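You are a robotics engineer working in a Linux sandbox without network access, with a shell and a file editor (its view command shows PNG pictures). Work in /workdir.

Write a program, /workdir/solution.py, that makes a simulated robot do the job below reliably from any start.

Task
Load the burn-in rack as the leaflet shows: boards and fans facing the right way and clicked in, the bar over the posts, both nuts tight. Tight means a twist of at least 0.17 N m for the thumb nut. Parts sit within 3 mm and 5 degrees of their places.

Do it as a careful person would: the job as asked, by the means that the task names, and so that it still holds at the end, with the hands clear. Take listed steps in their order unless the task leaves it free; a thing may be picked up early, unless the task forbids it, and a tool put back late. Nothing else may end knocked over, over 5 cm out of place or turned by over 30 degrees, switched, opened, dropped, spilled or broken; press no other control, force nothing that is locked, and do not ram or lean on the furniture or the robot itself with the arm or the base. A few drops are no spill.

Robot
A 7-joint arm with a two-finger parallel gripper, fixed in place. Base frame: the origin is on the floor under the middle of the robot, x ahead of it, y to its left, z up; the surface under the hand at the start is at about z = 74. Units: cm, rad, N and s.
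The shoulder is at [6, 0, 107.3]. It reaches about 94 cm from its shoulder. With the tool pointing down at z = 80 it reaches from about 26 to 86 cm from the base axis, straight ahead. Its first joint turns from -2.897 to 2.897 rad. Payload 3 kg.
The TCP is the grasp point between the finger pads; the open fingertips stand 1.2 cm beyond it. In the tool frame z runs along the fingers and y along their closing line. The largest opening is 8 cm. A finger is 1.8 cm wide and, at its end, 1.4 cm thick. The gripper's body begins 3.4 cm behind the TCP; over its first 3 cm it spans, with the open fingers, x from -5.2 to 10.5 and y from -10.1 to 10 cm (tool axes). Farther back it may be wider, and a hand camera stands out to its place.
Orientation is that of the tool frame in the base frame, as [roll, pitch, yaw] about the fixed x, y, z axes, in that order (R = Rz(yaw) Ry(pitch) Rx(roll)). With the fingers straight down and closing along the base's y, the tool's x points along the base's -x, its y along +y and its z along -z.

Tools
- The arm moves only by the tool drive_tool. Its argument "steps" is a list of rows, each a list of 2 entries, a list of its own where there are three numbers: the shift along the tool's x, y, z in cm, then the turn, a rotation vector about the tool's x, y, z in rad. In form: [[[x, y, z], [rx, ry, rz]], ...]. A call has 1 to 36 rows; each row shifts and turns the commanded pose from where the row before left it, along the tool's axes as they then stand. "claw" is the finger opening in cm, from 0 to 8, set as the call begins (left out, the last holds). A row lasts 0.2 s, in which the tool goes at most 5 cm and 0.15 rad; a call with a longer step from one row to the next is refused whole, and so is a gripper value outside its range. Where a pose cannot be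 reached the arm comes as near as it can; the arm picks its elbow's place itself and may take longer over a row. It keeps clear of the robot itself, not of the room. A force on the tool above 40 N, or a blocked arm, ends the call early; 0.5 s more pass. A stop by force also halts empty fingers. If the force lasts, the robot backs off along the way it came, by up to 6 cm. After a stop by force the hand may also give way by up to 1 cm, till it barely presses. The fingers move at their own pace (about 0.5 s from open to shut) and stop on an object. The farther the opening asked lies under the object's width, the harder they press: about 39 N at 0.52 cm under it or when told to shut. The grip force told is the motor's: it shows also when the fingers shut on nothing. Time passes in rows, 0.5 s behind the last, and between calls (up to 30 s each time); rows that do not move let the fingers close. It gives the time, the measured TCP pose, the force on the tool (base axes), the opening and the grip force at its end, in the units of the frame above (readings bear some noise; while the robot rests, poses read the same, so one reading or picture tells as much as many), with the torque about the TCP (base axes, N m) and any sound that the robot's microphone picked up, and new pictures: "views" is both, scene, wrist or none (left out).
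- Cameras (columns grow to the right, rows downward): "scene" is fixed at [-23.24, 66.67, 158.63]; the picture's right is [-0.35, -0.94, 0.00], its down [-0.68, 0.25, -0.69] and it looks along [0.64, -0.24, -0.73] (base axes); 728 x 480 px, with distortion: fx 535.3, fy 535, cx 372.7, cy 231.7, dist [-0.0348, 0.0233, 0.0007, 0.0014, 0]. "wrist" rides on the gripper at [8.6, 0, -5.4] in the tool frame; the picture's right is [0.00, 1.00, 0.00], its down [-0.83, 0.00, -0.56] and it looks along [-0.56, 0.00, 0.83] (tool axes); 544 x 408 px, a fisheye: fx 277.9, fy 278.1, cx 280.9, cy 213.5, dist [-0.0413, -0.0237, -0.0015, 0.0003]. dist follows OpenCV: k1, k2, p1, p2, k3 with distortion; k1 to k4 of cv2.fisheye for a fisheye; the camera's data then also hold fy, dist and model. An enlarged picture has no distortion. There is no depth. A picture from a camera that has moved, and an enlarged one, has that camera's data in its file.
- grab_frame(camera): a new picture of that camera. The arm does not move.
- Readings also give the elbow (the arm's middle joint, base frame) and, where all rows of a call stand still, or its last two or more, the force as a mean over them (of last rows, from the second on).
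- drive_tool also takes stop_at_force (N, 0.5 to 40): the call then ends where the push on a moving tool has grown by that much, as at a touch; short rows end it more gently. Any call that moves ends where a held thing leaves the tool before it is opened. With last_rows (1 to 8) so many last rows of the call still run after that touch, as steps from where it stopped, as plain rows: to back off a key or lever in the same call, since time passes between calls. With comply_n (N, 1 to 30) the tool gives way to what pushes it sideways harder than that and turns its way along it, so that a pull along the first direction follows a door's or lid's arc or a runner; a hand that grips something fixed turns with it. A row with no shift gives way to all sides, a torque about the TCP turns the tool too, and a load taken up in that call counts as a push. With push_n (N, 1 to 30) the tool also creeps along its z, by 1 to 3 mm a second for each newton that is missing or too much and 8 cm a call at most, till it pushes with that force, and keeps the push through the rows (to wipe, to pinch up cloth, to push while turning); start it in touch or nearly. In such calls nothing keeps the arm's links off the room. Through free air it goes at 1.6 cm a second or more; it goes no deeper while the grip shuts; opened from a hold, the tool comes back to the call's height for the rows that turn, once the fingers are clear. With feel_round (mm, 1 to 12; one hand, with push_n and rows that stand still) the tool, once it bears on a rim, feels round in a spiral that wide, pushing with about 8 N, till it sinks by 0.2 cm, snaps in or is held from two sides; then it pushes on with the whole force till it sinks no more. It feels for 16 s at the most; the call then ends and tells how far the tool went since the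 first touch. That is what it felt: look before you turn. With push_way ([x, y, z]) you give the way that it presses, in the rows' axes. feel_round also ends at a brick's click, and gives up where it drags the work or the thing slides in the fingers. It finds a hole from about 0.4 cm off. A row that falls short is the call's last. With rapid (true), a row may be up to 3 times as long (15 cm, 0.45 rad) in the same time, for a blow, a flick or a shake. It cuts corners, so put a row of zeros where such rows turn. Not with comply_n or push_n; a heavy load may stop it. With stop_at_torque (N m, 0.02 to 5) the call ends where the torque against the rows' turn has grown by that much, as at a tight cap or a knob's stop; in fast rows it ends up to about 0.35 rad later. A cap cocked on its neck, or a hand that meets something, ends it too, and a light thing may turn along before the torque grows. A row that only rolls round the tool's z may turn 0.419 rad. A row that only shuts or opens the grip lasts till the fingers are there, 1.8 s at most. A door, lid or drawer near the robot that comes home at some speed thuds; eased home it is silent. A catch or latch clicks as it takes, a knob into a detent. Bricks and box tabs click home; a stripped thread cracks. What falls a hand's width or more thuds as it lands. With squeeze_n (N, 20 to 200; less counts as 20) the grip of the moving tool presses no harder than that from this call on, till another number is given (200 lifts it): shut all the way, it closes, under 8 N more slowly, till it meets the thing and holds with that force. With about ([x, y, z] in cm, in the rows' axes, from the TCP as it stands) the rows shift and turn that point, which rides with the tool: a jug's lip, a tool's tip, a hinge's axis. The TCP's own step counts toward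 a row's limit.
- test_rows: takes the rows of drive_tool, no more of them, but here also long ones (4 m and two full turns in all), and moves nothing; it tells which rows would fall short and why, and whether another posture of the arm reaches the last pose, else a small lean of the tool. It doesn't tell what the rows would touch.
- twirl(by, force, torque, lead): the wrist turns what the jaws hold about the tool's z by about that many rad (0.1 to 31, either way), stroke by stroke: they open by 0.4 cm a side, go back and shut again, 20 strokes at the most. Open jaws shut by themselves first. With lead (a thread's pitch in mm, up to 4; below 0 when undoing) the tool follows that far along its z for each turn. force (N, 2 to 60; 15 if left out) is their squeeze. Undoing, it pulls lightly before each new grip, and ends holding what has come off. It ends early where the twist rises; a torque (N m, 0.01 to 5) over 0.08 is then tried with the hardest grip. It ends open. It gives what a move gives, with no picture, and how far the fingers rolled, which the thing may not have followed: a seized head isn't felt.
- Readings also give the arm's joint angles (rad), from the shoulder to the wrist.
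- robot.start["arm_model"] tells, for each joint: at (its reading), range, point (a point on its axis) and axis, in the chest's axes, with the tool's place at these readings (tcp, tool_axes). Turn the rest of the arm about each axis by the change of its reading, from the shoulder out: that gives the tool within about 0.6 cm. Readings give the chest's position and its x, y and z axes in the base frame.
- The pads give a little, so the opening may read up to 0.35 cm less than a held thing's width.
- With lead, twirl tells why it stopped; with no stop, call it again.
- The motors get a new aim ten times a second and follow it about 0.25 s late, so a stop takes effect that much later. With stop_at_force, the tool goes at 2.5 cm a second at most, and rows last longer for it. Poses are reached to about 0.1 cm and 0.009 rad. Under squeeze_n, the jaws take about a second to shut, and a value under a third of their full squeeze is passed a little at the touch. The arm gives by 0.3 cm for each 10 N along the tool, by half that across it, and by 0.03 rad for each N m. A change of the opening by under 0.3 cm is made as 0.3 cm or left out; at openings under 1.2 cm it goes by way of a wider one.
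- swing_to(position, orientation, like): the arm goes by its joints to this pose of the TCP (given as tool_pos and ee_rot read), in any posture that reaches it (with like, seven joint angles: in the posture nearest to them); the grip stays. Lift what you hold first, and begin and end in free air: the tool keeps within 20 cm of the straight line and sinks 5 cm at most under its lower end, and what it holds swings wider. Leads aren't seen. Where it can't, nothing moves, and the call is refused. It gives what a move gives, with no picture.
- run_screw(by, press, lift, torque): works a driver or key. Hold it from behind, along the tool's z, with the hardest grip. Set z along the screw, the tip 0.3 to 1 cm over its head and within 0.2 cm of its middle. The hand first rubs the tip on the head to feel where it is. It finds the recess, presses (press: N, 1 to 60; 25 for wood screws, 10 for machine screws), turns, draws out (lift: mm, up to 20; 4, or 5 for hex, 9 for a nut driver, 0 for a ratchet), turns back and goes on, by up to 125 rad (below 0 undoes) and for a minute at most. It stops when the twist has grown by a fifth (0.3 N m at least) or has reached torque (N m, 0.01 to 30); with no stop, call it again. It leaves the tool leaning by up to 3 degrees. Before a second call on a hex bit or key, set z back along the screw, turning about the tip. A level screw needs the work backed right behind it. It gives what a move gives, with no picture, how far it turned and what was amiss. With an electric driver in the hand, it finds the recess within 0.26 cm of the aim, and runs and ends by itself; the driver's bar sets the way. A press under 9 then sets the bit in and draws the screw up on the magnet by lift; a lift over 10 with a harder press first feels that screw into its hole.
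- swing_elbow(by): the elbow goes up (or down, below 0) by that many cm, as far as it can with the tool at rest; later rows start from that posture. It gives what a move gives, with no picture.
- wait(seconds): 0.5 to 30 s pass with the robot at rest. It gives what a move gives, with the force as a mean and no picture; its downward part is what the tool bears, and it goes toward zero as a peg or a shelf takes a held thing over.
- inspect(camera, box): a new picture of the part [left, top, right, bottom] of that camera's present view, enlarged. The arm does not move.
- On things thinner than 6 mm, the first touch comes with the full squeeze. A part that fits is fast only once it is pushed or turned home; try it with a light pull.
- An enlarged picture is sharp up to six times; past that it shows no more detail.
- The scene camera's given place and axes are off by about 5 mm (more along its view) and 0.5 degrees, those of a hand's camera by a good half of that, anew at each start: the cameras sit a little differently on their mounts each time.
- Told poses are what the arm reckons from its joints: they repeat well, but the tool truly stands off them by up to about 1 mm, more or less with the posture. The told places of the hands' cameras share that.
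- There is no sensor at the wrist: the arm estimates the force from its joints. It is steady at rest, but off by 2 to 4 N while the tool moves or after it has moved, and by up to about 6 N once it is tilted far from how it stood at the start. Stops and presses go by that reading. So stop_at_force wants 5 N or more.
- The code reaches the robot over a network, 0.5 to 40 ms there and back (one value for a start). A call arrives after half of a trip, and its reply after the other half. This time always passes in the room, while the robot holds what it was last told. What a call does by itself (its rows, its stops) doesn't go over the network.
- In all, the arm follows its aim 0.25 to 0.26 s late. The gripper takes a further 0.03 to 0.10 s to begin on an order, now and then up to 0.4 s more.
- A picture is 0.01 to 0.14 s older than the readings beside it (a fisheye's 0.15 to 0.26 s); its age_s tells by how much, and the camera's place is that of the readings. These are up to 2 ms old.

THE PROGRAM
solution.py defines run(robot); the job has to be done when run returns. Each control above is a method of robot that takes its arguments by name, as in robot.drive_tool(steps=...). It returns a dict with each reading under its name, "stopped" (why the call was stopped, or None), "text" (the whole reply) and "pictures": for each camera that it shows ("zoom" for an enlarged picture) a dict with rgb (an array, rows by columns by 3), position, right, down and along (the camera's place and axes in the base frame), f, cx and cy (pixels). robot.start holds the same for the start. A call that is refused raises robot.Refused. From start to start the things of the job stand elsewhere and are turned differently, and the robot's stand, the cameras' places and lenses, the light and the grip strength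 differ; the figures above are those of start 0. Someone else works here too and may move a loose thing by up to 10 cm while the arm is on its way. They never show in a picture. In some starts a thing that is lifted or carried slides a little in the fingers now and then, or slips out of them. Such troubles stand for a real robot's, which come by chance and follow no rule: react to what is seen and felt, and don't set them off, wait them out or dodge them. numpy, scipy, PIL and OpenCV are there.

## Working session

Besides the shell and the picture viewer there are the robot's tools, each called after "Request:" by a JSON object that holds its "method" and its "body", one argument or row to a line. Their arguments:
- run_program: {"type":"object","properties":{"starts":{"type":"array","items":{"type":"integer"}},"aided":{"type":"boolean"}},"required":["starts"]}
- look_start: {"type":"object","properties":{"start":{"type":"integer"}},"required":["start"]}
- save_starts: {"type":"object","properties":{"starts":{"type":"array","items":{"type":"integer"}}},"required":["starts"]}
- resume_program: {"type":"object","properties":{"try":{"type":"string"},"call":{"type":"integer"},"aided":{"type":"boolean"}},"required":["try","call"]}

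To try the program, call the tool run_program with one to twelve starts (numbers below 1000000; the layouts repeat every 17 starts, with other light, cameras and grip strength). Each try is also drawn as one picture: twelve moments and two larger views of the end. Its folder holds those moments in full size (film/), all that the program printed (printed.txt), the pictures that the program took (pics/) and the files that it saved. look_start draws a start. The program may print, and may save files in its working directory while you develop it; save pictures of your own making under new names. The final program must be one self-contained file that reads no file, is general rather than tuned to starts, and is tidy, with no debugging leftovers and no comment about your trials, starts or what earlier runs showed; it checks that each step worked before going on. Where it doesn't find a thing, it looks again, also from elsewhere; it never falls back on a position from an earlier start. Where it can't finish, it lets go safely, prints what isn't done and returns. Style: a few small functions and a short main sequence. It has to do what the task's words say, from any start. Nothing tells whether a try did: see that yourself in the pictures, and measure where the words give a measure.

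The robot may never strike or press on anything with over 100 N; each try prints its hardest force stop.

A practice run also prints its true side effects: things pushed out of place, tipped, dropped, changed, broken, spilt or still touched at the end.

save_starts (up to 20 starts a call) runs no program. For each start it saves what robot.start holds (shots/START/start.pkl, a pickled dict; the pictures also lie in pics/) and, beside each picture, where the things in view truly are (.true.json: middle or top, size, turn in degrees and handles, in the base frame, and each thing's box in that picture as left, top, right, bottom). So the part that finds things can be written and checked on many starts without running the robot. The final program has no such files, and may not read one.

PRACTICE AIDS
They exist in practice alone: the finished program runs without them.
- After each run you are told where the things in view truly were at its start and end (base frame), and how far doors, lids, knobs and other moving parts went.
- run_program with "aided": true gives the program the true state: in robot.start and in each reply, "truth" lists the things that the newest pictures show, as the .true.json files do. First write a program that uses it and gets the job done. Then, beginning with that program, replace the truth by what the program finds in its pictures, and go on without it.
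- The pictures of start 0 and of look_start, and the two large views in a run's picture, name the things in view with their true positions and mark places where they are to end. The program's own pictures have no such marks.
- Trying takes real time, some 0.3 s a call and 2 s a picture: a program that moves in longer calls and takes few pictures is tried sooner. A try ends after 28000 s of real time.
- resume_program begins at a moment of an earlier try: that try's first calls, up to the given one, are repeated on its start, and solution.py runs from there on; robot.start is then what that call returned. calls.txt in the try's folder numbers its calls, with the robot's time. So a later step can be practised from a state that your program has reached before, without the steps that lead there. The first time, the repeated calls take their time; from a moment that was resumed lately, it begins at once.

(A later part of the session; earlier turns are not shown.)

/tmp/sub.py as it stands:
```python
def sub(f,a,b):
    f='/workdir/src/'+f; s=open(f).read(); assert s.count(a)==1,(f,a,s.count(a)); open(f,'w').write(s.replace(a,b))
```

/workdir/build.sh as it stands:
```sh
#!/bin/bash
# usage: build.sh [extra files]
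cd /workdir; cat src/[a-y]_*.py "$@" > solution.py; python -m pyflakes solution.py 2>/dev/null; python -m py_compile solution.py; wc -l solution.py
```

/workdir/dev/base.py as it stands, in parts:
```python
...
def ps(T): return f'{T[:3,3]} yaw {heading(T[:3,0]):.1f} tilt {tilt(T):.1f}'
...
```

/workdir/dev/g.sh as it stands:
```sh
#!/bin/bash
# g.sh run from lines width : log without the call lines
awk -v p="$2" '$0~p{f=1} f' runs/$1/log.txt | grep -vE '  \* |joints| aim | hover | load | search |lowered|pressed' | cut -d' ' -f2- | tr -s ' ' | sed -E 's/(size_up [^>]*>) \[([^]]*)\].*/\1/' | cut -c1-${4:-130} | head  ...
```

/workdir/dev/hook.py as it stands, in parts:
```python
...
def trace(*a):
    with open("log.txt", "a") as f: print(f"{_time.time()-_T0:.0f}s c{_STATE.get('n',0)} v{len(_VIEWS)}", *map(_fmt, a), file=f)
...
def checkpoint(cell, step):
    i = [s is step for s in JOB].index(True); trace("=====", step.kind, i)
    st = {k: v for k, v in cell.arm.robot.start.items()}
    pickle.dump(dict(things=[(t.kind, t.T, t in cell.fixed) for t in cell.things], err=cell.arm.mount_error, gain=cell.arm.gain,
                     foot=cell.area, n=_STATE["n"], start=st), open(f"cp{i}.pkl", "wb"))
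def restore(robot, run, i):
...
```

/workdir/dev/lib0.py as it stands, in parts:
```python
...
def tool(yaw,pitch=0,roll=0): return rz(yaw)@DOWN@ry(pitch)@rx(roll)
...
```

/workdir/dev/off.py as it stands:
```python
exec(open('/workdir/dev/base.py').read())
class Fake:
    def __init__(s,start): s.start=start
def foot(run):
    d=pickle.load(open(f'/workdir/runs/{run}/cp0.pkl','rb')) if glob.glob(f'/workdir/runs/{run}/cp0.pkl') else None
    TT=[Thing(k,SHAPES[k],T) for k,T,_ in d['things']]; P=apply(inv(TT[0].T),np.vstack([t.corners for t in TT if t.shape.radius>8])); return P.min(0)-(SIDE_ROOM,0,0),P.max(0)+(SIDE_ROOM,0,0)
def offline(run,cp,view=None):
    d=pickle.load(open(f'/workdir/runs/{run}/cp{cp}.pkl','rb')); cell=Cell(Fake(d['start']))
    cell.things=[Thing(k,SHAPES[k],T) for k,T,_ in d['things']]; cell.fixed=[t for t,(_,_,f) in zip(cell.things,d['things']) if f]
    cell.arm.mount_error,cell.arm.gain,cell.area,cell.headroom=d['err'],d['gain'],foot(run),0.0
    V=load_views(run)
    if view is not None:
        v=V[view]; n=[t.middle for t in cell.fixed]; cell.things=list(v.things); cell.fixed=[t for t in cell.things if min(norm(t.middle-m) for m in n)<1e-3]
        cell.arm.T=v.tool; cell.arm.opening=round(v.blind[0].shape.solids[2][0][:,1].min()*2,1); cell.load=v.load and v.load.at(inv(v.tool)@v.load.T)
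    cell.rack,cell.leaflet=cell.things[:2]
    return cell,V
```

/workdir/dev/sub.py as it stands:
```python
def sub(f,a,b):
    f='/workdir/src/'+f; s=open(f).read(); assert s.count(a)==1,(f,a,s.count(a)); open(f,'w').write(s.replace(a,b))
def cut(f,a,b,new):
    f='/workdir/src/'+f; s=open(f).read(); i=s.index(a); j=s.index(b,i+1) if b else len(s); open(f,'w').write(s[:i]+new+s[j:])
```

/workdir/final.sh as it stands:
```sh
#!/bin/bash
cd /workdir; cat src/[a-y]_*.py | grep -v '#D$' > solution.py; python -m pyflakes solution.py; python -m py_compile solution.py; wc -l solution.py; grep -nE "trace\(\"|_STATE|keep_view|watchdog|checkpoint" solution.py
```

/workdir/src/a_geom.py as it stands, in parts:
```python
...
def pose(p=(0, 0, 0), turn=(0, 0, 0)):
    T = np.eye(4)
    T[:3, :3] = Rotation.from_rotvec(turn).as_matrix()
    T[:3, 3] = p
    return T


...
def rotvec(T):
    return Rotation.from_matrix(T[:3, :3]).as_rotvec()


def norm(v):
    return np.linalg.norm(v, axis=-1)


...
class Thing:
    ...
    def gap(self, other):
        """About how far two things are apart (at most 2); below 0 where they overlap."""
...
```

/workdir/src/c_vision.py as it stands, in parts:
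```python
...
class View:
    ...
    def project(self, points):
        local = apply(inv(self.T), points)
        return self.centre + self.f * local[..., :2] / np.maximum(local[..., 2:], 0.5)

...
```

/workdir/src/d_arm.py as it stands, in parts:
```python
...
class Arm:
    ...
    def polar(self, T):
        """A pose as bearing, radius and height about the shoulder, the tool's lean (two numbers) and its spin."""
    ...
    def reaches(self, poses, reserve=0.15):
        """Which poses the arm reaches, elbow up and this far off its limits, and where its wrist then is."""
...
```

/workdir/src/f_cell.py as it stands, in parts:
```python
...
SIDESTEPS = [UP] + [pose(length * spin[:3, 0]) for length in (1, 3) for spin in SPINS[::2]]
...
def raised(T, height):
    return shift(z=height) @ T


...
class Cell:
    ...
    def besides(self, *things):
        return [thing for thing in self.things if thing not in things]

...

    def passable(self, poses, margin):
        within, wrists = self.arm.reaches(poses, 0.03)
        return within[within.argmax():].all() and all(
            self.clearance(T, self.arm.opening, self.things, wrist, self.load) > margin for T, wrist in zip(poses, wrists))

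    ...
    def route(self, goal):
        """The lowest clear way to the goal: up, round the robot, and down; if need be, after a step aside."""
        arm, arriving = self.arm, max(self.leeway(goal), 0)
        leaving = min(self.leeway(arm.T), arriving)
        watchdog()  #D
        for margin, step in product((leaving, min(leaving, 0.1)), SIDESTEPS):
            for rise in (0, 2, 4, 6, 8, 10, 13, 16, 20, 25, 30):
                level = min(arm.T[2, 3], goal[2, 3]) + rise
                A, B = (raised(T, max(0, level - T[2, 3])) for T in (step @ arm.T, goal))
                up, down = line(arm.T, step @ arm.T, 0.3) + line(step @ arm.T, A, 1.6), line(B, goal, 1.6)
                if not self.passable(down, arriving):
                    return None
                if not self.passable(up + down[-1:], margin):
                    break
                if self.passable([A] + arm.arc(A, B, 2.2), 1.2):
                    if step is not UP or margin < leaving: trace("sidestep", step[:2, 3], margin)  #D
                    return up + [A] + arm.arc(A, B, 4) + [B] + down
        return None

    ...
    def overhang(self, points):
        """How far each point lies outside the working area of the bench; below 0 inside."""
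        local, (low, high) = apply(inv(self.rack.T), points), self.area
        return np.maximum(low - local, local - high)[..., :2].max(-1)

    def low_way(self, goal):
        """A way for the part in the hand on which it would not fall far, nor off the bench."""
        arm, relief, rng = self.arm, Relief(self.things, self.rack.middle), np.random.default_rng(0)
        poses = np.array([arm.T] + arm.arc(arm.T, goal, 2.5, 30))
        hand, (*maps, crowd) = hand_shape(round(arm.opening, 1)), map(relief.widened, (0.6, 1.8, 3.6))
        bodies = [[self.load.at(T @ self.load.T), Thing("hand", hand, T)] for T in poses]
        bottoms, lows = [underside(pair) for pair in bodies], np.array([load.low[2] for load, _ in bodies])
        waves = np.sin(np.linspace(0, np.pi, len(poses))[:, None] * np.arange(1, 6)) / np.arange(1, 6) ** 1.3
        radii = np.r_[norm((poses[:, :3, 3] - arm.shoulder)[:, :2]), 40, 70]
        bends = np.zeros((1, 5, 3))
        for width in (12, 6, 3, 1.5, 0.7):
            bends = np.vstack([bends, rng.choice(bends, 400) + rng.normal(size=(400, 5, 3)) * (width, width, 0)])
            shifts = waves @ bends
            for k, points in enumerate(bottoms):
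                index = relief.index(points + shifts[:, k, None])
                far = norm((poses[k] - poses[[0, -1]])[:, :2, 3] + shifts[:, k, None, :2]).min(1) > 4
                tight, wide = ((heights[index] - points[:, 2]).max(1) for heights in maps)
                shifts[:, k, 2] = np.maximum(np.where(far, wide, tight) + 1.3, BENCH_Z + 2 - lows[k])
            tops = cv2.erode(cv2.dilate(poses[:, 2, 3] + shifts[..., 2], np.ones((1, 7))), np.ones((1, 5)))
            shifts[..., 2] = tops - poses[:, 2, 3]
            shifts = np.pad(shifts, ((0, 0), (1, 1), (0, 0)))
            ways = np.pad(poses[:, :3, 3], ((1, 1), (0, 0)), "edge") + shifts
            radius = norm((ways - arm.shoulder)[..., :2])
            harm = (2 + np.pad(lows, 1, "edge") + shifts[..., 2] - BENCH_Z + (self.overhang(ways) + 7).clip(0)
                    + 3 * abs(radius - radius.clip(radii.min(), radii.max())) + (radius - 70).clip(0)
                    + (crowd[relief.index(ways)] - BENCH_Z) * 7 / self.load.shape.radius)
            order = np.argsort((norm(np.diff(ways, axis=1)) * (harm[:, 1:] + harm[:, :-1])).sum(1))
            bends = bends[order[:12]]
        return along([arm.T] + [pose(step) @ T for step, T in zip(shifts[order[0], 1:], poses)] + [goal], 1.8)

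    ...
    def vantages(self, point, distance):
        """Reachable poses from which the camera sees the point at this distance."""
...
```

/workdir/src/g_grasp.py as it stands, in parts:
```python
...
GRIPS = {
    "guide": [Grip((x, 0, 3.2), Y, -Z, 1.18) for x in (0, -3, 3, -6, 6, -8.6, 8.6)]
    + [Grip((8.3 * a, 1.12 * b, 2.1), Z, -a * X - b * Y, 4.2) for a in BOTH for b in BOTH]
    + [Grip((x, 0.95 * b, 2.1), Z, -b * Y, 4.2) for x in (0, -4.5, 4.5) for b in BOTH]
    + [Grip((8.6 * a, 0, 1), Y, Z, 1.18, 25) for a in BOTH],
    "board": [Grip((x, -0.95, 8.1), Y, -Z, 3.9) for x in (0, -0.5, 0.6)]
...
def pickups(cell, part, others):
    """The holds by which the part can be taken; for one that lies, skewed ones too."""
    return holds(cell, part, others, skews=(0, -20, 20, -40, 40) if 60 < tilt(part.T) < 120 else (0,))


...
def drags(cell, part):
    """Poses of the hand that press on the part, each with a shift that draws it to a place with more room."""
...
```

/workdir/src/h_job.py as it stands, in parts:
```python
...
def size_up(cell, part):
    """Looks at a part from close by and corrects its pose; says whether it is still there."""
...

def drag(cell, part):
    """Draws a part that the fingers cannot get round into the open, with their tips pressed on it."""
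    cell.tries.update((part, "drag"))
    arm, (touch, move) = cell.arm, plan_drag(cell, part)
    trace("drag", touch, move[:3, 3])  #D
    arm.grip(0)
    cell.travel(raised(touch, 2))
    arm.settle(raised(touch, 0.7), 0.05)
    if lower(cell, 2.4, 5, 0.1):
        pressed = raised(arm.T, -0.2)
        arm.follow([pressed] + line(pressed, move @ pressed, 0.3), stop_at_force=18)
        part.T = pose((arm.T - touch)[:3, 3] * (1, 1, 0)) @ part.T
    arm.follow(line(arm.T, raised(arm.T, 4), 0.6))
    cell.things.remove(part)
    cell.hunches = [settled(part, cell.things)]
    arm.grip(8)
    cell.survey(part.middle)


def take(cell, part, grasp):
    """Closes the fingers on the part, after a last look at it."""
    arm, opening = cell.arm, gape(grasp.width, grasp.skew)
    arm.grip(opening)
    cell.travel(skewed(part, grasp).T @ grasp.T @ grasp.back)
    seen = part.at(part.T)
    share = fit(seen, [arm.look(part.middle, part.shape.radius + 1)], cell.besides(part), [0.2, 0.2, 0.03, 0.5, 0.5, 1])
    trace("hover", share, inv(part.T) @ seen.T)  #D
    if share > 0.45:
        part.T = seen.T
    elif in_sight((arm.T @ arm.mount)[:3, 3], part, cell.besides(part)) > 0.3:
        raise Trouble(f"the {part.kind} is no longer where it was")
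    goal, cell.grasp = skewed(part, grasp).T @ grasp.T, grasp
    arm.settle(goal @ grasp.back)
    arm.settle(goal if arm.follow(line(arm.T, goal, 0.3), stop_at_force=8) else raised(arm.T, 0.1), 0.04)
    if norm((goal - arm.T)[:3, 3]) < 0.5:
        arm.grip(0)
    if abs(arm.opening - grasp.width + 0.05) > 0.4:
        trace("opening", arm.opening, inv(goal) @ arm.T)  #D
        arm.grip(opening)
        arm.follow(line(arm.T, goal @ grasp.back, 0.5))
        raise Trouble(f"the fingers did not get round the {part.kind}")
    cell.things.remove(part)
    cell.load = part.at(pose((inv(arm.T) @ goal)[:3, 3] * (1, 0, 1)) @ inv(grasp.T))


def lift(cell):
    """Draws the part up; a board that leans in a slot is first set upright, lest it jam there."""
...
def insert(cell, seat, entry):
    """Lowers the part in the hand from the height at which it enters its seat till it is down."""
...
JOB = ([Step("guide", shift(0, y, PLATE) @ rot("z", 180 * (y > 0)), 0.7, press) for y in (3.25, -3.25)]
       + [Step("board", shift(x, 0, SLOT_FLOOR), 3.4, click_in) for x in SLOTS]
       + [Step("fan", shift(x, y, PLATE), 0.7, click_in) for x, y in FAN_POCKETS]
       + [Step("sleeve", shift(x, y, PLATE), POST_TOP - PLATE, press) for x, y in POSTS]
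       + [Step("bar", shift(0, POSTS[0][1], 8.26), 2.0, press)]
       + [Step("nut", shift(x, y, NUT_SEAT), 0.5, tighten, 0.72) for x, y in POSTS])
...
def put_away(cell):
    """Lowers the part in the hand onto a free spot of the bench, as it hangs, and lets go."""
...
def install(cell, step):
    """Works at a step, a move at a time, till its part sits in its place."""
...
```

View /workdir/v/a.png

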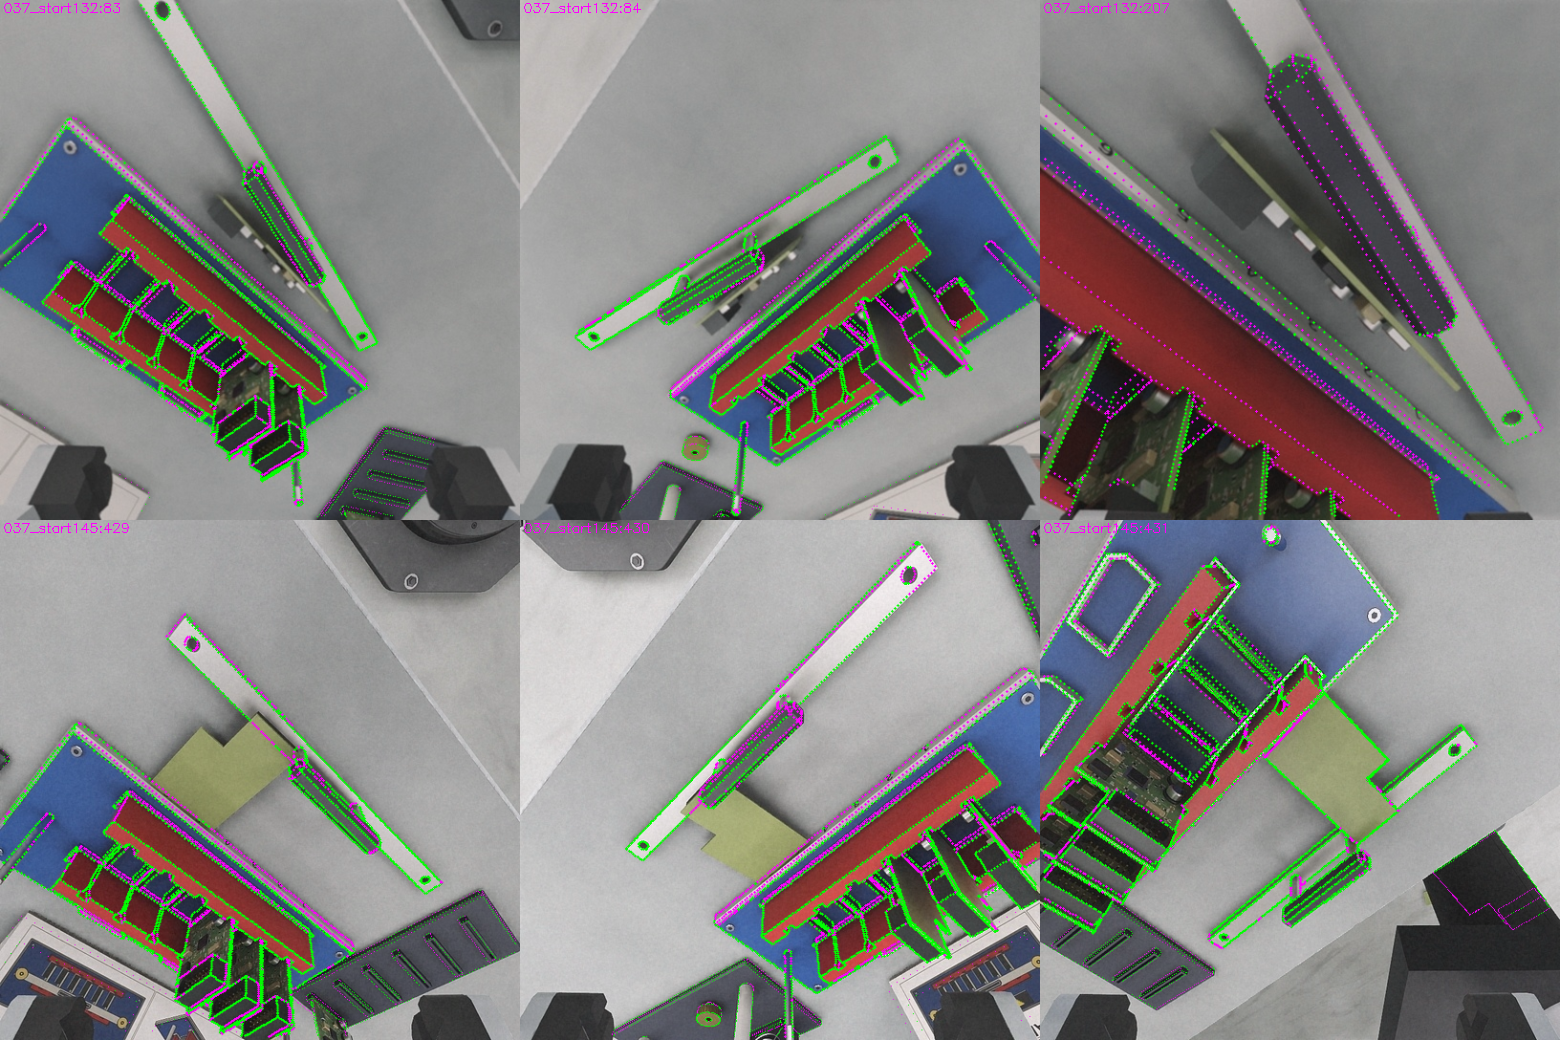

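```bash
cd /workdir && cat > dev/t37.py <<'E'
exec(open('/workdir/dev/off.py').read())
cell,V=offline('037_start132',7,212); cell.load=None
print([t.kind for t in cell.besides(*cell.fixed)])
arm=cell.arm; arm.T=pose((52.28+13.1,31.29-16.26,82.7),np.radians([-166.49,-44.61,-29.36])); arm.opening=8.0
cell.things=[t for t in cell.things if t in cell.fixed or t.kind!='board']
print('polar',arm.polar(arm.T), arm.model['range'][6])
for res in (0.03,0,-0.05): print(res,arm.reaches([raised(arm.T,h) for h in range(0,24,2)],res)[0]*1)
cell.headroom=13.0
G=cell.vantages(np.array([51,34,76.]),30); print(len(G),[cell.route(T) is not None for T in G[:5]])
E
python dev/t37.py; cat > dev/t38.py <<'E'
exec(open('/workdir/dev/off.py').read())
for a in sys.argv[1:]:
    run,cp,vi=a.split(':'); cell,V=offline(run,int(cp),int(vi)); step=JOB[int(cp)]; cell.load=None; v=V[int(vi)]
    part=min((t for t in cell.besides(*cell.fixed) if t.kind==step.kind),key=lambda t:norm(v.project(t.middle)-v.size/2))
    print(a,ps(part.T),len(pickups(cell,part,cell.besides(part))))
    for o in cell.besides(part,*cell.fixed):
        if o.kind in GRIPS and norm(o.middle-part.middle)<22: print('  without',o.kind,list(pickups(cell,part,cell.besides(part,o)))[:4],len(pickups(cell,o,cell.besides(o))))
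E
grep -n "no way to take" runs/035_start97/log.txt | head -2 | cut -c1-80; python dev/t38.py 037_start132:7:207 037_start132:7:212 037_start145:5:431
```

```text
['magazine', 'holder', 'fan', 'fan', 'bar', 'nut', 'nut', 'sleeve', 'sleeve', 'board']
polar [ 14.2   61.25 -24.6    0.1   -0.34 195.8 ] [-3.65  2.08]
0.03 [0 0 0 0 0 0 0 0 0 1 1 1]
0 [0 0 0 0 0 0 0 1 1 1 1 1]
-0.05 [0 0 0 0 0 1 1 1 1 1 1 1]
31 [True, True, True, True, True]
297:3762s c985 v188 TROUBLE the hand finds no way to take a board
299:3782s c991 v190 TROUBLE the hand finds no way to take a board
037_start132:7:207 [46.56 37.66 76.78] yaw 41.8 tilt 90.1 0
  without bar [] 2
  without nut [] 12
037_start132:7:212 [48.15 37.57 76.49] yaw 35.2 tilt 88.7 0
  without bar [] 4
  without nut [] 12
037_start145:5:431 [28.25 56.6  74.83] yaw -140.3 tilt 4.4 67
```

```bash
cd /workdir && cat > dev/t37.py <<'E'
exec(open('/workdir/dev/off.py').read())
cell,V=offline('037_start132',7,213); arm=cell.arm
print('after',ps(V[213].tool), arm.polar(V[213].tool))
cell,V=offline('037_start132',7,212); cell.load=None; arm=cell.arm
part=cell.things[-1]; part.T=pose(np.array([50.9,34.26,76.88])-part.middle)@part.T
for T,m in islice(drags(cell,part),3): print(ps(T),rotvec(T)*57.3,m[:3,3],arm.reaches([T,m@T,raised(m@T,3.4)])[0],arm.reaches([T,m@T,raised(m@T,3.4)],0.03)[0], arm.polar(m@T))
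E
python dev/t37.py; grep -n "def fmt\|def _s\|r\[" dev/hook.py | head -3; sed -n 972,984p runs/037_start132/calls.txt | tr '\n' ';'; grep -n -A3 "failed\|FAILED" runs/037_start132/log.txt | cut -c1-170
```

```text
after [87.23 22.21 87.95] yaw 29.8 tilt 165.2 [ 15.29  84.21 -19.35   0.07  -0.25 194.53]
[52.1  31.23 79.32] yaw 30.0 tilt 160.0 [-166.5   -44.61  -29.36] [ 15.1  -18.26  -0.  ] [ True  True False] [ True  True False] [ 11.96  62.56 -27.98   0.11  -0.33 198.04]
[52.1  31.23 79.32] yaw 30.0 tilt 160.0 [-166.5   -44.61  -29.36] [ 13.1  -20.26  -0.  ] [ True  True False] [ True  True False] [ 10.49  60.21 -27.98   0.12  -0.33 199.51]
[52.1  31.23 79.32] yaw 30.0 tilt 160.0 [-166.5   -44.61  -29.36] [ 13.1  -16.26  -0.  ] [ True  True False] [ True  True False] [ 14.18  61.06 -27.98   0.1   -0.34 195.82]
972 2290.9 s inspect;973 2295.6 s drive_tool;974 2300.3 s drive_tool;975 2301.8 s drive_tool;976 2305.5 s drive_tool;977 2313.2 s drive_tool;978 2320.9 s drive_tool;979 2321.7 s drive_tool;980 2324.0 s drive_tool;981 2325.7 s drive_tool;982 2355.8 s grab_frame;983 2362.7 s drive_tool;984 2363.7 s swing_elbow;286:3820s c981 v213 FAILED 7 board the board does not come to sit in its place
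287-3825s c982 v213 ===== fan 8
288-3826s c982 v213 sidestep [-1.5  2.6] 0.45
289-3828s c984 v213   * swing_elbow {'by': 20} 2363.70 [87.24 22.19 87.94] [-0.70 0.50 -1.50] 8.00 out of reach, approached as far as the arm can: row 1
```

```bash
cd /workdir && python dev/t25.py 037_start145:2 037_start132:4 037_start137:2 037_start130:4 >/dev/null && cp v/a.png v/before.png && python - <<'E'
import sys; sys.path.insert(0,'dev')
from sub import *
sub('f_cell.py','''    def passable(self, poses, margin):
        within, wrists = self.arm.reaches(poses, 0.03)
''','''    def passable(self, poses, margin, reserve=0.03):
        within, wrists = self.arm.reaches(poses, reserve)
''')
sub('f_cell.py','''        for margin, step in product((leaving, min(leaving, 0.1)), SIDESTEPS):
''','''        for (margin, reserve), step in product([(leaving, 0.03), (min(leaving, 0.1), -0.4)], SIDESTEPS):
''')
sub('f_cell.py','''self.passable(up + down[-1:], margin):''','''self.passable(up + down[-1:], margin, reserve):''')
sub('f_cell.py','''+ (self.overhang(ways) + 7).clip(0)
''','''+ (self.overhang(ways) + 7).clip(0) ** 2 / 2
''')
sub('h_job.py','''def take(cell, part, grasp):''','''def make_room(cell, part):
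    """Sets aside a loose part of another kind that lies against this one; says whether there was one."""
    for other in cell.besides(*cell.fixed):
        if other.kind in GRIPS and other.kind != part.kind and other.gap(part) < 1.2 and size_up(cell, other):
            options = pickups(cell, other, cell.besides(other)).values()
            if options:
                take(cell, other, min(options, key=lambda hold: hold.cost).grasp)
                lift(cell)
                put_away(cell)
                return True
    return False


def take(cell, part, grasp):''')
sub('h_job.py','''        drag(cell, part)
        return False
''','''        if not (cell.tries["drag"] and make_room(cell, part)):
            drag(cell, part)
        return False
''')
E
python dev/t25.py 037_start145:2 037_start132:4 037_start137:2 037_start130:4 && python -c "
import cv2,numpy as np
cv2.imwrite('v/b.png',np.vstack([cv2.imread('v/before.png'),cv2.imread('v/a.png')]))"; grep -n "=====" runs/035_start97/log.txt | cut -c1-50 | sed -n 7,10p
```

```text
037_start145:2 board True True 60 1.2s 3 3 3 3 3 3 3 2 2 4 7 7 7 7 7 7 7 7 7 7
037_start132:4 board True True 59 0.9s 3 3 3 2 2 2 2 2 2 2 2 2 2 2 2 5 7 7 7 7
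037_start137:2 board True True 54 0.9s 3 3 3 3 3 3 3 3 2 2 2 3 7 7 7 7 7 7
037_start130:4 board True True 56 1.0s 3 3 3 3 3 3 2 2 2 2 2 2 2 3 3 7 7 7 7
259:3528s c852 v160 ===== board 6
275:3571s c903 v170 ===== board 7
428:4644s c1358 v290 ===== fan 8
454:4717s c1461 v309 ===== fan 9
```

View /workdir/v/b.png

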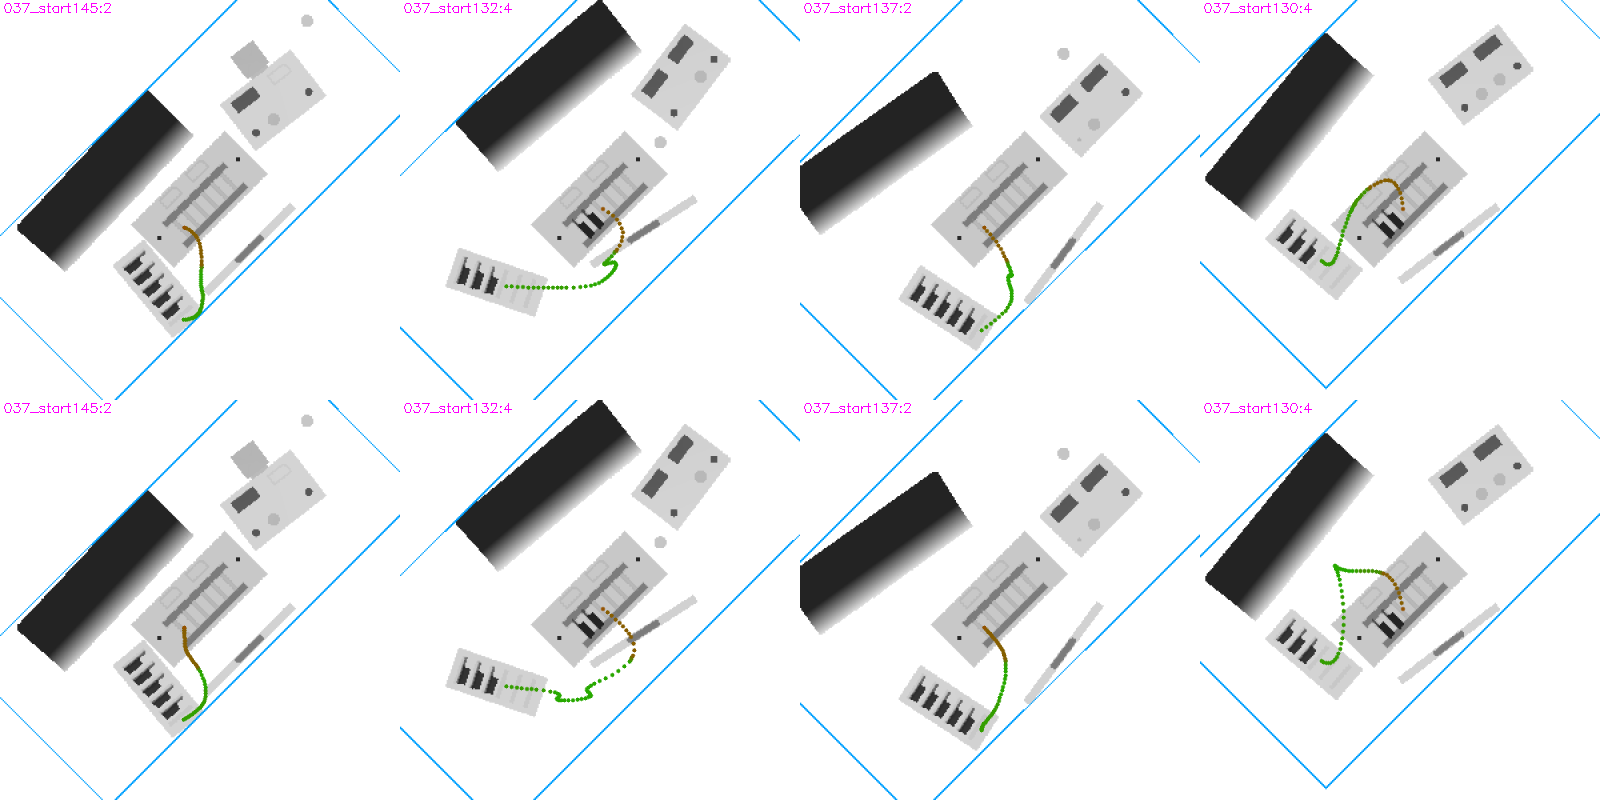

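```bash
cd /workdir && sed -n '/def restore/,/^$/p;/def watchdog/,/^$/p;/def checkpoint/,/^$/p' dev/hook.py; sed -n 294,299p runs/035_start97/log.txt | cut -c1-150; cat > dev/t37.py <<'E'
exec(open('/workdir/dev/off.py').read())
cell,V=offline('037_start132',7,212); arm=cell.arm
T=pose((52.28+13.1,31.29-16.26,79),np.radians([-166.49,-44.61,-29.36]))
for res in (0.03,-0.4): print(res,arm.reaches([raised(T,h) for h in range(0,26,1)],res)[0]*1)
for run,cp,vi in (('037_start132',7,212),('035_start97',7,189)):
    cell,V=offline(run,cp,vi); cell.load=None; part=[t for t in cell.besides(*cell.fixed) if t.kind=='board'][-1]
    for o in cell.besides(part,*cell.fixed):
        if o.gap(part)<2:
            print(run,o.kind,round(o.gap(part),2),o.kind in GRIPS and len(pickups(cell,o,cell.besides(o))),len(pickups(cell,part,cell.besides(part,o))))
E
python dev/t37.py
```

```text
def checkpoint(cell, step):
    i = [s is step for s in JOB].index(True); trace("=====", step.kind, i)
    st = {k: v for k, v in cell.arm.robot.start.items()}
    pickle.dump(dict(things=[(t.kind, t.T, t in cell.fixed) for t in cell.things], err=cell.arm.mount_error, gain=cell.arm.gain,
                     foot=cell.area, n=_STATE["n"], start=st), open(f"cp{i}.pkl", "wb"))
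def restore(robot, run, i):
def restore(robot, run, i):
    d = pickle.load(open(f"/workdir/runs/{run}/cp{i}.pkl", "rb")); spy = _Spy(robot); now = robot.start
    d = pickle.load(open(f"/workdir/runs/{run}/cp{i}.pkl", "rb")); spy = _Spy(robot); now = robot.start
    spy.start = d.get("start") or pickle.load(open(f"/workdir/shots/{run.split('start')[1]}/start.pkl", "rb"))
    spy.start = d.get("start") or pickle.load(open(f"/workdir/shots/{run.split('start')[1]}/start.pkl", "rb"))
    cell = _STATE["cell"] = Cell(spy); cell.arm.note(robot.drive_tool(steps=STILL)); _STATE["n"] = d["n"] + 1
    cell = _STATE["cell"] = Cell(spy); cell.arm.note(robot.drive_tool(steps=STILL)); _STATE["n"] = d["n"] + 1
    cell.things = [Thing(k, SHAPES[k], T) for k, T, _ in d["things"]]; cell.rack, cell.leaflet = cell.things[:2]
    cell.things = [Thing(k, SHAPES[k], T) for k, T, _ in d["things"]]; cell.rack, cell.leaflet = cell.things[:2]
    cell.fixed = [t for t, (_, _, f) in zip(cell.things, d["things"]) if f]
    cell.fixed = [t for t, (_, _, f) in zip(cell.things, d["things"]) if f]
    cell.arm.mount_error, cell.arm.gain, cell.area, cell.headroom = d["err"], d["gain"], d["foot"], 0.0
    cell.arm.mount_error, cell.arm.gain, cell.area, cell.headroom = d["err"], d["gain"], d["foot"], 0.0
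    if not isinstance(cell.area, tuple):
    if not isinstance(cell.area, tuple):
        P = apply(inv(cell.rack.T), np.vstack([Thing(k, SHAPES[k], T).corners for k, T, _ in pickle.load(open(f"/workdir/runs/{run}/cp0.pkl", "rb"))["things"] if SHAPES[k].radius > 8]))
        P = apply(inv(cell.rack.T), np.vstack([Thing(k, SHAPES[k], T).corners for k, T, _ in pickle.load(open(f"/workdir/runs/{run}/cp0.pkl", "rb"))["things"] if SHAPES[k].radius > 8]))
        cell.area = P.min(0) - (SIDE_ROOM, 0, 0), P.max(0) + (SIDE_ROOM, 0, 0)
        cell.area = P.min(0) - (SIDE_ROOM, 0, 0), P.max(0) + (SIDE_ROOM, 0, 0)
    return cell
    return cell
def watchdog():
def watchdog():
def watchdog():
    if _time.time() - _STATE.get("t", _time.time()) > 1500 or _time.time() - _T0 > 7500: raise RuntimeError("watchdog")
    if _time.time() - _STATE.get("t", _time.time()) > 1500 or _time.time() - _T0 > 7500: raise RuntimeError("watchdog")
    if _time.time() - _STATE.get("t", _time.time()) > 1500 or _time.time() - _T0 > 7500: raise RuntimeError("watchdog")
3708s c983 v187   * swing_elbow {'by': 20} 2548.60 [74.77 -10.04 87.95] [-1.80 0.40 0.70] 7.99 out of reach, approached as far as the arm can: row 1
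3745s c985 v188 search board [0.64@74,-11/93 0.64@74,-11/94 0.64@74,-11/94 0.63@74,-11/94 0.63@74,-11/94 0.39@74,-11/86]
3752s c985 v188 size_up board<[ 74.08 -11.29  75.99] yaw -85.5 tilt 93.5> [0.23 0.75 0.24 0.75] [-0.59  0.43  1.5 ]
3762s c985 v188 TROUBLE the hand finds no way to take a board
3771s c991 v190 size_up board<[ 74.07 -11.27  76.02] yaw -90.8 tilt 93.6> [0.77] [-0.01  0.02  0.02]
3782s c991 v190 TROUBLE the hand finds no way to take a board
0.03 [1 1 1 1 0 0 0 0 0 0 0 0 0 0 0 0 0 0 0 0 0 1 1 1 1 1]
-0.4 [1 1 1 1 1 1 1 1 1 1 1 1 1 1 1 1 1 1 1 1 1 1 1 1 1 1]
037_start132 bar 0.13 4 0
035_start97 holder -0.01 False 0
035_start97 fan 0.4 28 0
```

```bash
cd /workdir && cat > dev/t39.py <<'E'
exec(open('/workdir/dev/off.py').read())
for run,cp,vi,n in (('037_start132',7,206,934),('035_start97',7,189,991)):
    cell,V=offline(run,cp,vi); d=pickle.load(open(f'/workdir/runs/{run}/cp{cp}.pkl','rb'))
    d['things']=[(t.kind,t.T,t in cell.fixed) for t in cell.things]; d['n']=n; d['foot']=cell.area
    pickle.dump(d,open(f'/workdir/runs/{run}/cp99.pkl','wb')); print(run,[t.kind for t in cell.besides(*cell.fixed)],V[vi].tool[:3,3])
E
python dev/t39.py; cat > dev/_res2.py <<'E'
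def run(robot):
    cell = restore(robot, "035_start97" if robot.start["tool_pos"][1] < 3 else "037_start132", 99)
    try:
        for step in JOB[7:8]:
            checkpoint(cell, step); install(cell, step)
        print("ok")
    except Exception:
        import traceback; trace(traceback.format_exc()); print("failed")
E
./build.sh dev/hook.py dev/_res2.py; grep -n "c93[0-4] " runs/037_start132/log.txt | cut -c1-120
```

```text
037_start132 ['magazine', 'holder', 'fan', 'fan', 'bar', 'nut', 'nut', 'sleeve', 'sleeve', 'board'] [49.81 34.44 87.86]
035_start97 ['magazine', 'holder', 'fan', 'fan', 'bar', 'nut', 'nut', 'sleeve', 'sleeve', 'board'] [ 73.84 -11.23  86.96]
1952 solution.py
245:3127s c934 v206 search board [0.53@50,35/90 0.53@50,35/90 0.52@50,35/90 0.38@49,34/83 0.37@49,34/93 0.37@49,34/93]
246:3127s c934 v206 surveyed [board<[50.06 34.61 76.94] yaw 41.8 tilt 90.1>] missing []
247:3127s c934 v206 TROUBLE a board was not found
```

Request:
{"method": "resume_program", "body": {
  "try": "037_start132",
  "call": 934
}}

```text
start 132: the program ran to its end; ended at 2706 s after 209 calls; force stops 0; side effects: none; picture: runs/038_start132/film.png
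truly, at the start (base frame, cm): card guide middle [63.4, 4.8, 76.1], turned -45.0 degrees; spacer sleeve middle [75.5, 25.1, 78.2], turned -37.0 degrees; card guide middle [72.9, 14.9, 76.1], turned -38.0 degrees; spacer sleeve middle [87.5, 16.1, 78.2], turned -37.0 degrees; hold-down bar middle [48.7, 31.9, 76.8], turned -57.0 degrees; burn-in board middle [34.4, 56.5, 79.4], turned -109.0 degrees; burn-in board middle [35.5, 59.6, 79.4], turned -109.0 degrees; burn-in board middle [36.5, 62.8, 79.4], turned -109.0 degrees; burn-in board middle [37.6, 65.9, 79.4], turned -109.0 degrees; burn-in board middle [38.6, 69.0, 79.4], turned -109.0 degrees; burn-in board middle [39.7, 72.2, 79.4], turned -109.0 degrees; cooling fan middle [82.0, 29.3, 78.2], turned -37.0 degrees; thumb nut middle [68.8, 28.2, 74.7], turned 62.0 degrees; cooling fan middle [89.7, 23.6, 78.2], turned -37.0 degrees; thumb nut middle [83.6, 19.0, 75.5], turned -37.0 degrees; board holder middle [37.2, 64.8, 74.7], turned -19.0 degrees
truly, at the end (base frame, cm): card guide middle [57.0, 42.8, 77.5], turned -45.0 degrees; spacer sleeve middle [75.5, 25.1, 78.2], turned -37.0 degrees; card guide middle [52.4, 38.2, 77.5], turned 135.0 degrees; spacer sleeve middle [87.5, 16.1, 78.2], turned -37.0 degrees; hold-down bar middle [58.1, 17.9, 76.8], turned -29.0 degrees; burn-in board middle [49.8, 45.4, 80.8], turned -45.0 degrees; burn-in board middle [51.9, 43.3, 80.8], turned -45.0 degrees; burn-in board middle [60.4, 34.8, 80.8], turned -45.0 degrees; burn-in board middle [54.0, 41.1, 80.8], turned -45.0 degrees; burn-in board middle [56.1, 39.0, 80.8], turned -45.0 degrees; burn-in board middle [58.3, 36.9, 80.8], turned -45.0 degrees; cooling fan middle [82.0, 29.3, 78.2], turned -37.0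 degrees; thumb nut middle [68.8, 28.2, 74.7], turned 62.0 degrees; cooling fan middle [89.7, 23.6, 78.2], turned -37.0 degrees; thumb nut middle [83.6, 19.0, 75.5], turned -37.0 degrees; fittings holder middle [83.6, 23.4, 75.1], turned -37.0 degrees
ok
```

Request:
{"method": "resume_program", "body": {
  "try": "035_start97",
  "call": 991
}}

```text
start 97: the program ran to its end; ended at 3101 s after 199 calls; force stops 0; side effects: none; picture: runs/039_start97/film.png
truly, at the start (base frame, cm): card guide middle [53.9, -28.9, 76.1], turned -33.0 degrees; spacer sleeve middle [68.4, -16.5, 78.2], turned -74.0 degrees; card guide middle [58.6, -7.4, 76.1], turned -77.0 degrees; spacer sleeve middle [72.6, -31.0, 78.2], turned -74.0 degrees; hold-down bar middle [52.2, -5.5, 76.8], turned -93.0 degrees; burn-in board middle [63.2, 26.6, 79.4], turned 172.0 degrees; burn-in board middle [66.5, 26.1, 79.4], turned 172.0 degrees; burn-in board middle [69.7, 25.7, 79.4], turned 172.0 degrees; burn-in board middle [73.0, 25.2, 79.4], turned 172.0 degrees; burn-in board middle [76.3, 24.7, 79.4], turned 172.0 degrees; burn-in board middle [79.5, 24.2, 79.4], turned 172.0 degrees; cooling fan middle [76.2, -17.1, 78.2], turned -74.0 degrees; thumb nut middle [71.3, -22.1, 75.5], turned -112.0 degrees; cooling fan middle [78.8, -26.3, 78.2], turned -74.0 degrees; thumb nut middle [68.3, -36.3, 74.7], turned -37.0 degrees
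truly, at the end (base frame, cm): card guide middle [70.6, 5.0, 77.5], turned -90.0 degrees; spacer sleeve middle [68.4, -16.5, 78.2], turned -74.0 degrees; card guide middle [64.0, 5.0, 77.5], turned 90.0 degrees; spacer sleeve middle [72.6, -31.0, 78.2], turned -74.0 degrees; hold-down bar middle [51.9, -5.6, 76.8], turned -92.0 degrees; burn-in board middle [67.3, 8.9, 80.8], turned -90.0 degrees; burn-in board middle [67.3, 5.9, 80.8], turned -90.0 degrees; burn-in board middle [67.3, 2.9, 80.8], turned -90.0 degrees; burn-in board middle [67.3, -0.1, 80.8], turned -90.0 degrees; burn-in board middle [67.3, -3.1, 80.8], turned -90.0 degrees; burn-in board middle [67.3, 11.9, 80.8], turned -90.0 degrees; cooling fan middle [57.8, -30.1, 77.4], turned -74.0 degrees; thumb nut middle [71.3, -22.1, 75.5], turned -112.0 degrees; cooling fan middle [78.8, -26.3, 78.2], turned -74.0 degrees; thumb nut middle [68.3, -36.3, 74.7], turned -37.0 degrees; fittings holder middle [73.9, -22.8, 75.1], turned -74.0 degrees
Setback with a board: the hand finds no way to take a board.
ok
```

```bash
cd /workdir; dev/g.sh 038_start132 "=====" 24 140; echo; dev/g.sh 039_start97 "=====" 30 140
```

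```text
c935 v0 ===== board 7
c941 v2 size_up board<[50.03 34.62 77.13] yaw 41.6 tilt 90.4>
c941 v2 drag <[46. 37.15 81.5 ] r[-46.59 173.87 0. ]> [ 15.97 -18.62 -0. ]
c959 v5 surveyed [board<[50.13 32.68 75.01] yaw 59.4 tilt 88.7>] missing []
c973 v9 size_up board<[50.17 32.63 75.44] yaw 30.2 tilt 92.8>
c985 v13 size_up bar<[52.07 26.75 76.83] yaw 121.1 tilt 0.1>
c1014 v19 size_up board<[50.59 32.98 74.76] yaw -12.5 tilt 90.2>
c1014 v19 drag <[49.11 32.87 75.95] r[-46.59 173.87 0. ]> [-10.59 3.02 -0. ]
c1034 v22 surveyed [board<[40.03 35.75 74.63] yaw -166.7 tilt 89.4>] missing []
c1041 v24 size_up board<[40.02 35.75 74.79] yaw -123.7 tilt 90.1>
c1041 v24 plan board (7, -1, 0) 0 False <[34. 37.4 74.08] r[-69.28 -69.28 -69.28]> lean 0.58 0.00
c1075 v29 size_up board<[34.09 42.09 74.81] yaw -129.4 tilt 89.9>
c1075 v29 plan board (3, -1, 7) 0 False <[60.03 35.35 76.5 ] r[ 0.01 -0. -45.09]> lean 51.92 38.00
c1120 v38 size_up board<[60.52 34.8 81.05] yaw -45.1 tilt 1.4>
c1120 v38 plan board (0, -1, 0) 0 True <[60.03 35.35 76.2 ] r[ 0.01 -0. -45.09]> lean 1.36 0.01
c1143 v40 sits board [0.88] [0. 0. 0.05] [-0.03 0.12 0.23]

c992 v0 ===== board 7
c998 v2 size_up board<[ 74.09 -11.27 76.06] yaw -83.2 tilt 93.4>
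c998 v2 TROUBLE the hand finds no way to take a board
c1004 v4 size_up board<[ 74.07 -11.28 76.03] yaw -87.0 tilt 93.6>
c1016 v8 size_up fan<[ 76.41 -17.3 78.26] yaw -74.4 tilt 0.0>
c1041 v12 size_up board<[ 74.05 -11.27 76.02] yaw -90.5 tilt 93.4>
c1041 v12 drag <[ 73.96 -11.64 77.17] r[-180. 0. 0.]> [ 5.95 5.27 -0. ]
c1062 v15 surveyed [board<[78.77 -7.57 75.66] yaw 1.0 tilt 83.1>] missing []
c1069 v17 size_up board<[78.75 -7.56 75.68] yaw -2.4 tilt 82.8>
c1069 v17 plan board (3, 1, 45) 0 False <[52. 30.6 74.08] r[ 69.28 -69.28 69.28]> lean 10.08 0.00
c1113 v24 size_up board<[52.02 26.06 74.75] yaw -103.0 tilt 90.2>
c1113 v24 plan board (3, -1, 7) 0 False <[67.52 -2.61 76.5 ] r[ 0.04 -0.01 -90.28]> lean 52.23 38.02
c1167 v33 size_up board<[67.55 -3.23 81.03] yaw -90.2 tilt 0.0>
c1167 v33 plan board (0, -1, 0) 0 True <[67.52 -2.61 76.2 ] r[ 0.04 -0.01 -90.28]> lean 0.05 0.04
c1190 v35 sits board [0.85] [-0. 0. 0.04] [-0.03 -0.01 0.06]
```

```bash
cd /workdir && ./final.sh 2>/dev/null; python dev/lint.py; cp -r src /tmp/src_bak11; md5sum solution.py; cp solution.py /tmp/final_candidate.py; grep -nE "open\(|pickle|truth|#D|trace\(" solution.py | cut -c1-120; grep -n "#" solution.py | grep -v -- "-----" | cut -c1-150
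```

```text
1865 solution.py
unused []
undefined set()
unused local search_leaflet {'row'}
unread attrs set()
longest [(38, '__init__'), (31, 'move_on'), (29, 'low_way'), (29, 'fit'), (27, '__init__'), (26, 'plan'), (25, 'scatter'), (23, 'tighten')]
b50a834153b8f3021080c921549f425d  solution.py
388:    def trace(self, pixels, things):
421:        a, b = (view.trace(pixels[keep] + side * across, things) for side in (-0.8, 0.8))
537:        index, self.depth, _, self.material = view.trace(view.grid, list(known) + view.blind)
552:        index, depth, _, material = self.view.trace(self.view.grid, [thing])
575:        index, _, _, material = view.trace(patch.reshape(2, -1).T, [thing])
603:SHARPEST = 40  # Pixels to the cm, beyond which the shapes are not exact enough.
785:# What gives a thing away: patches of a material, with their size and height.
983:SIDE_ROOM = 14  # The working area is what the large things span, and this much more along the bench.
1263:# T is the hand's pose in the part's frame. A skew is a turn of the open hand about the vertical,
1264:# which a lying part follows as the fingers close.
1267:# In a part's frame: the grasp point, the closing line, the way the fingers point and the width;
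1268:# then a price for last resorts, and the way out where that is not straight back.
1293:# How a part that lies can be left on the bench; where the hand cannot turn it far enough, it tips the rest of the way.
1745:# A part enters its seat at the height "entry"; "run" is how far it is then screwed down.
```

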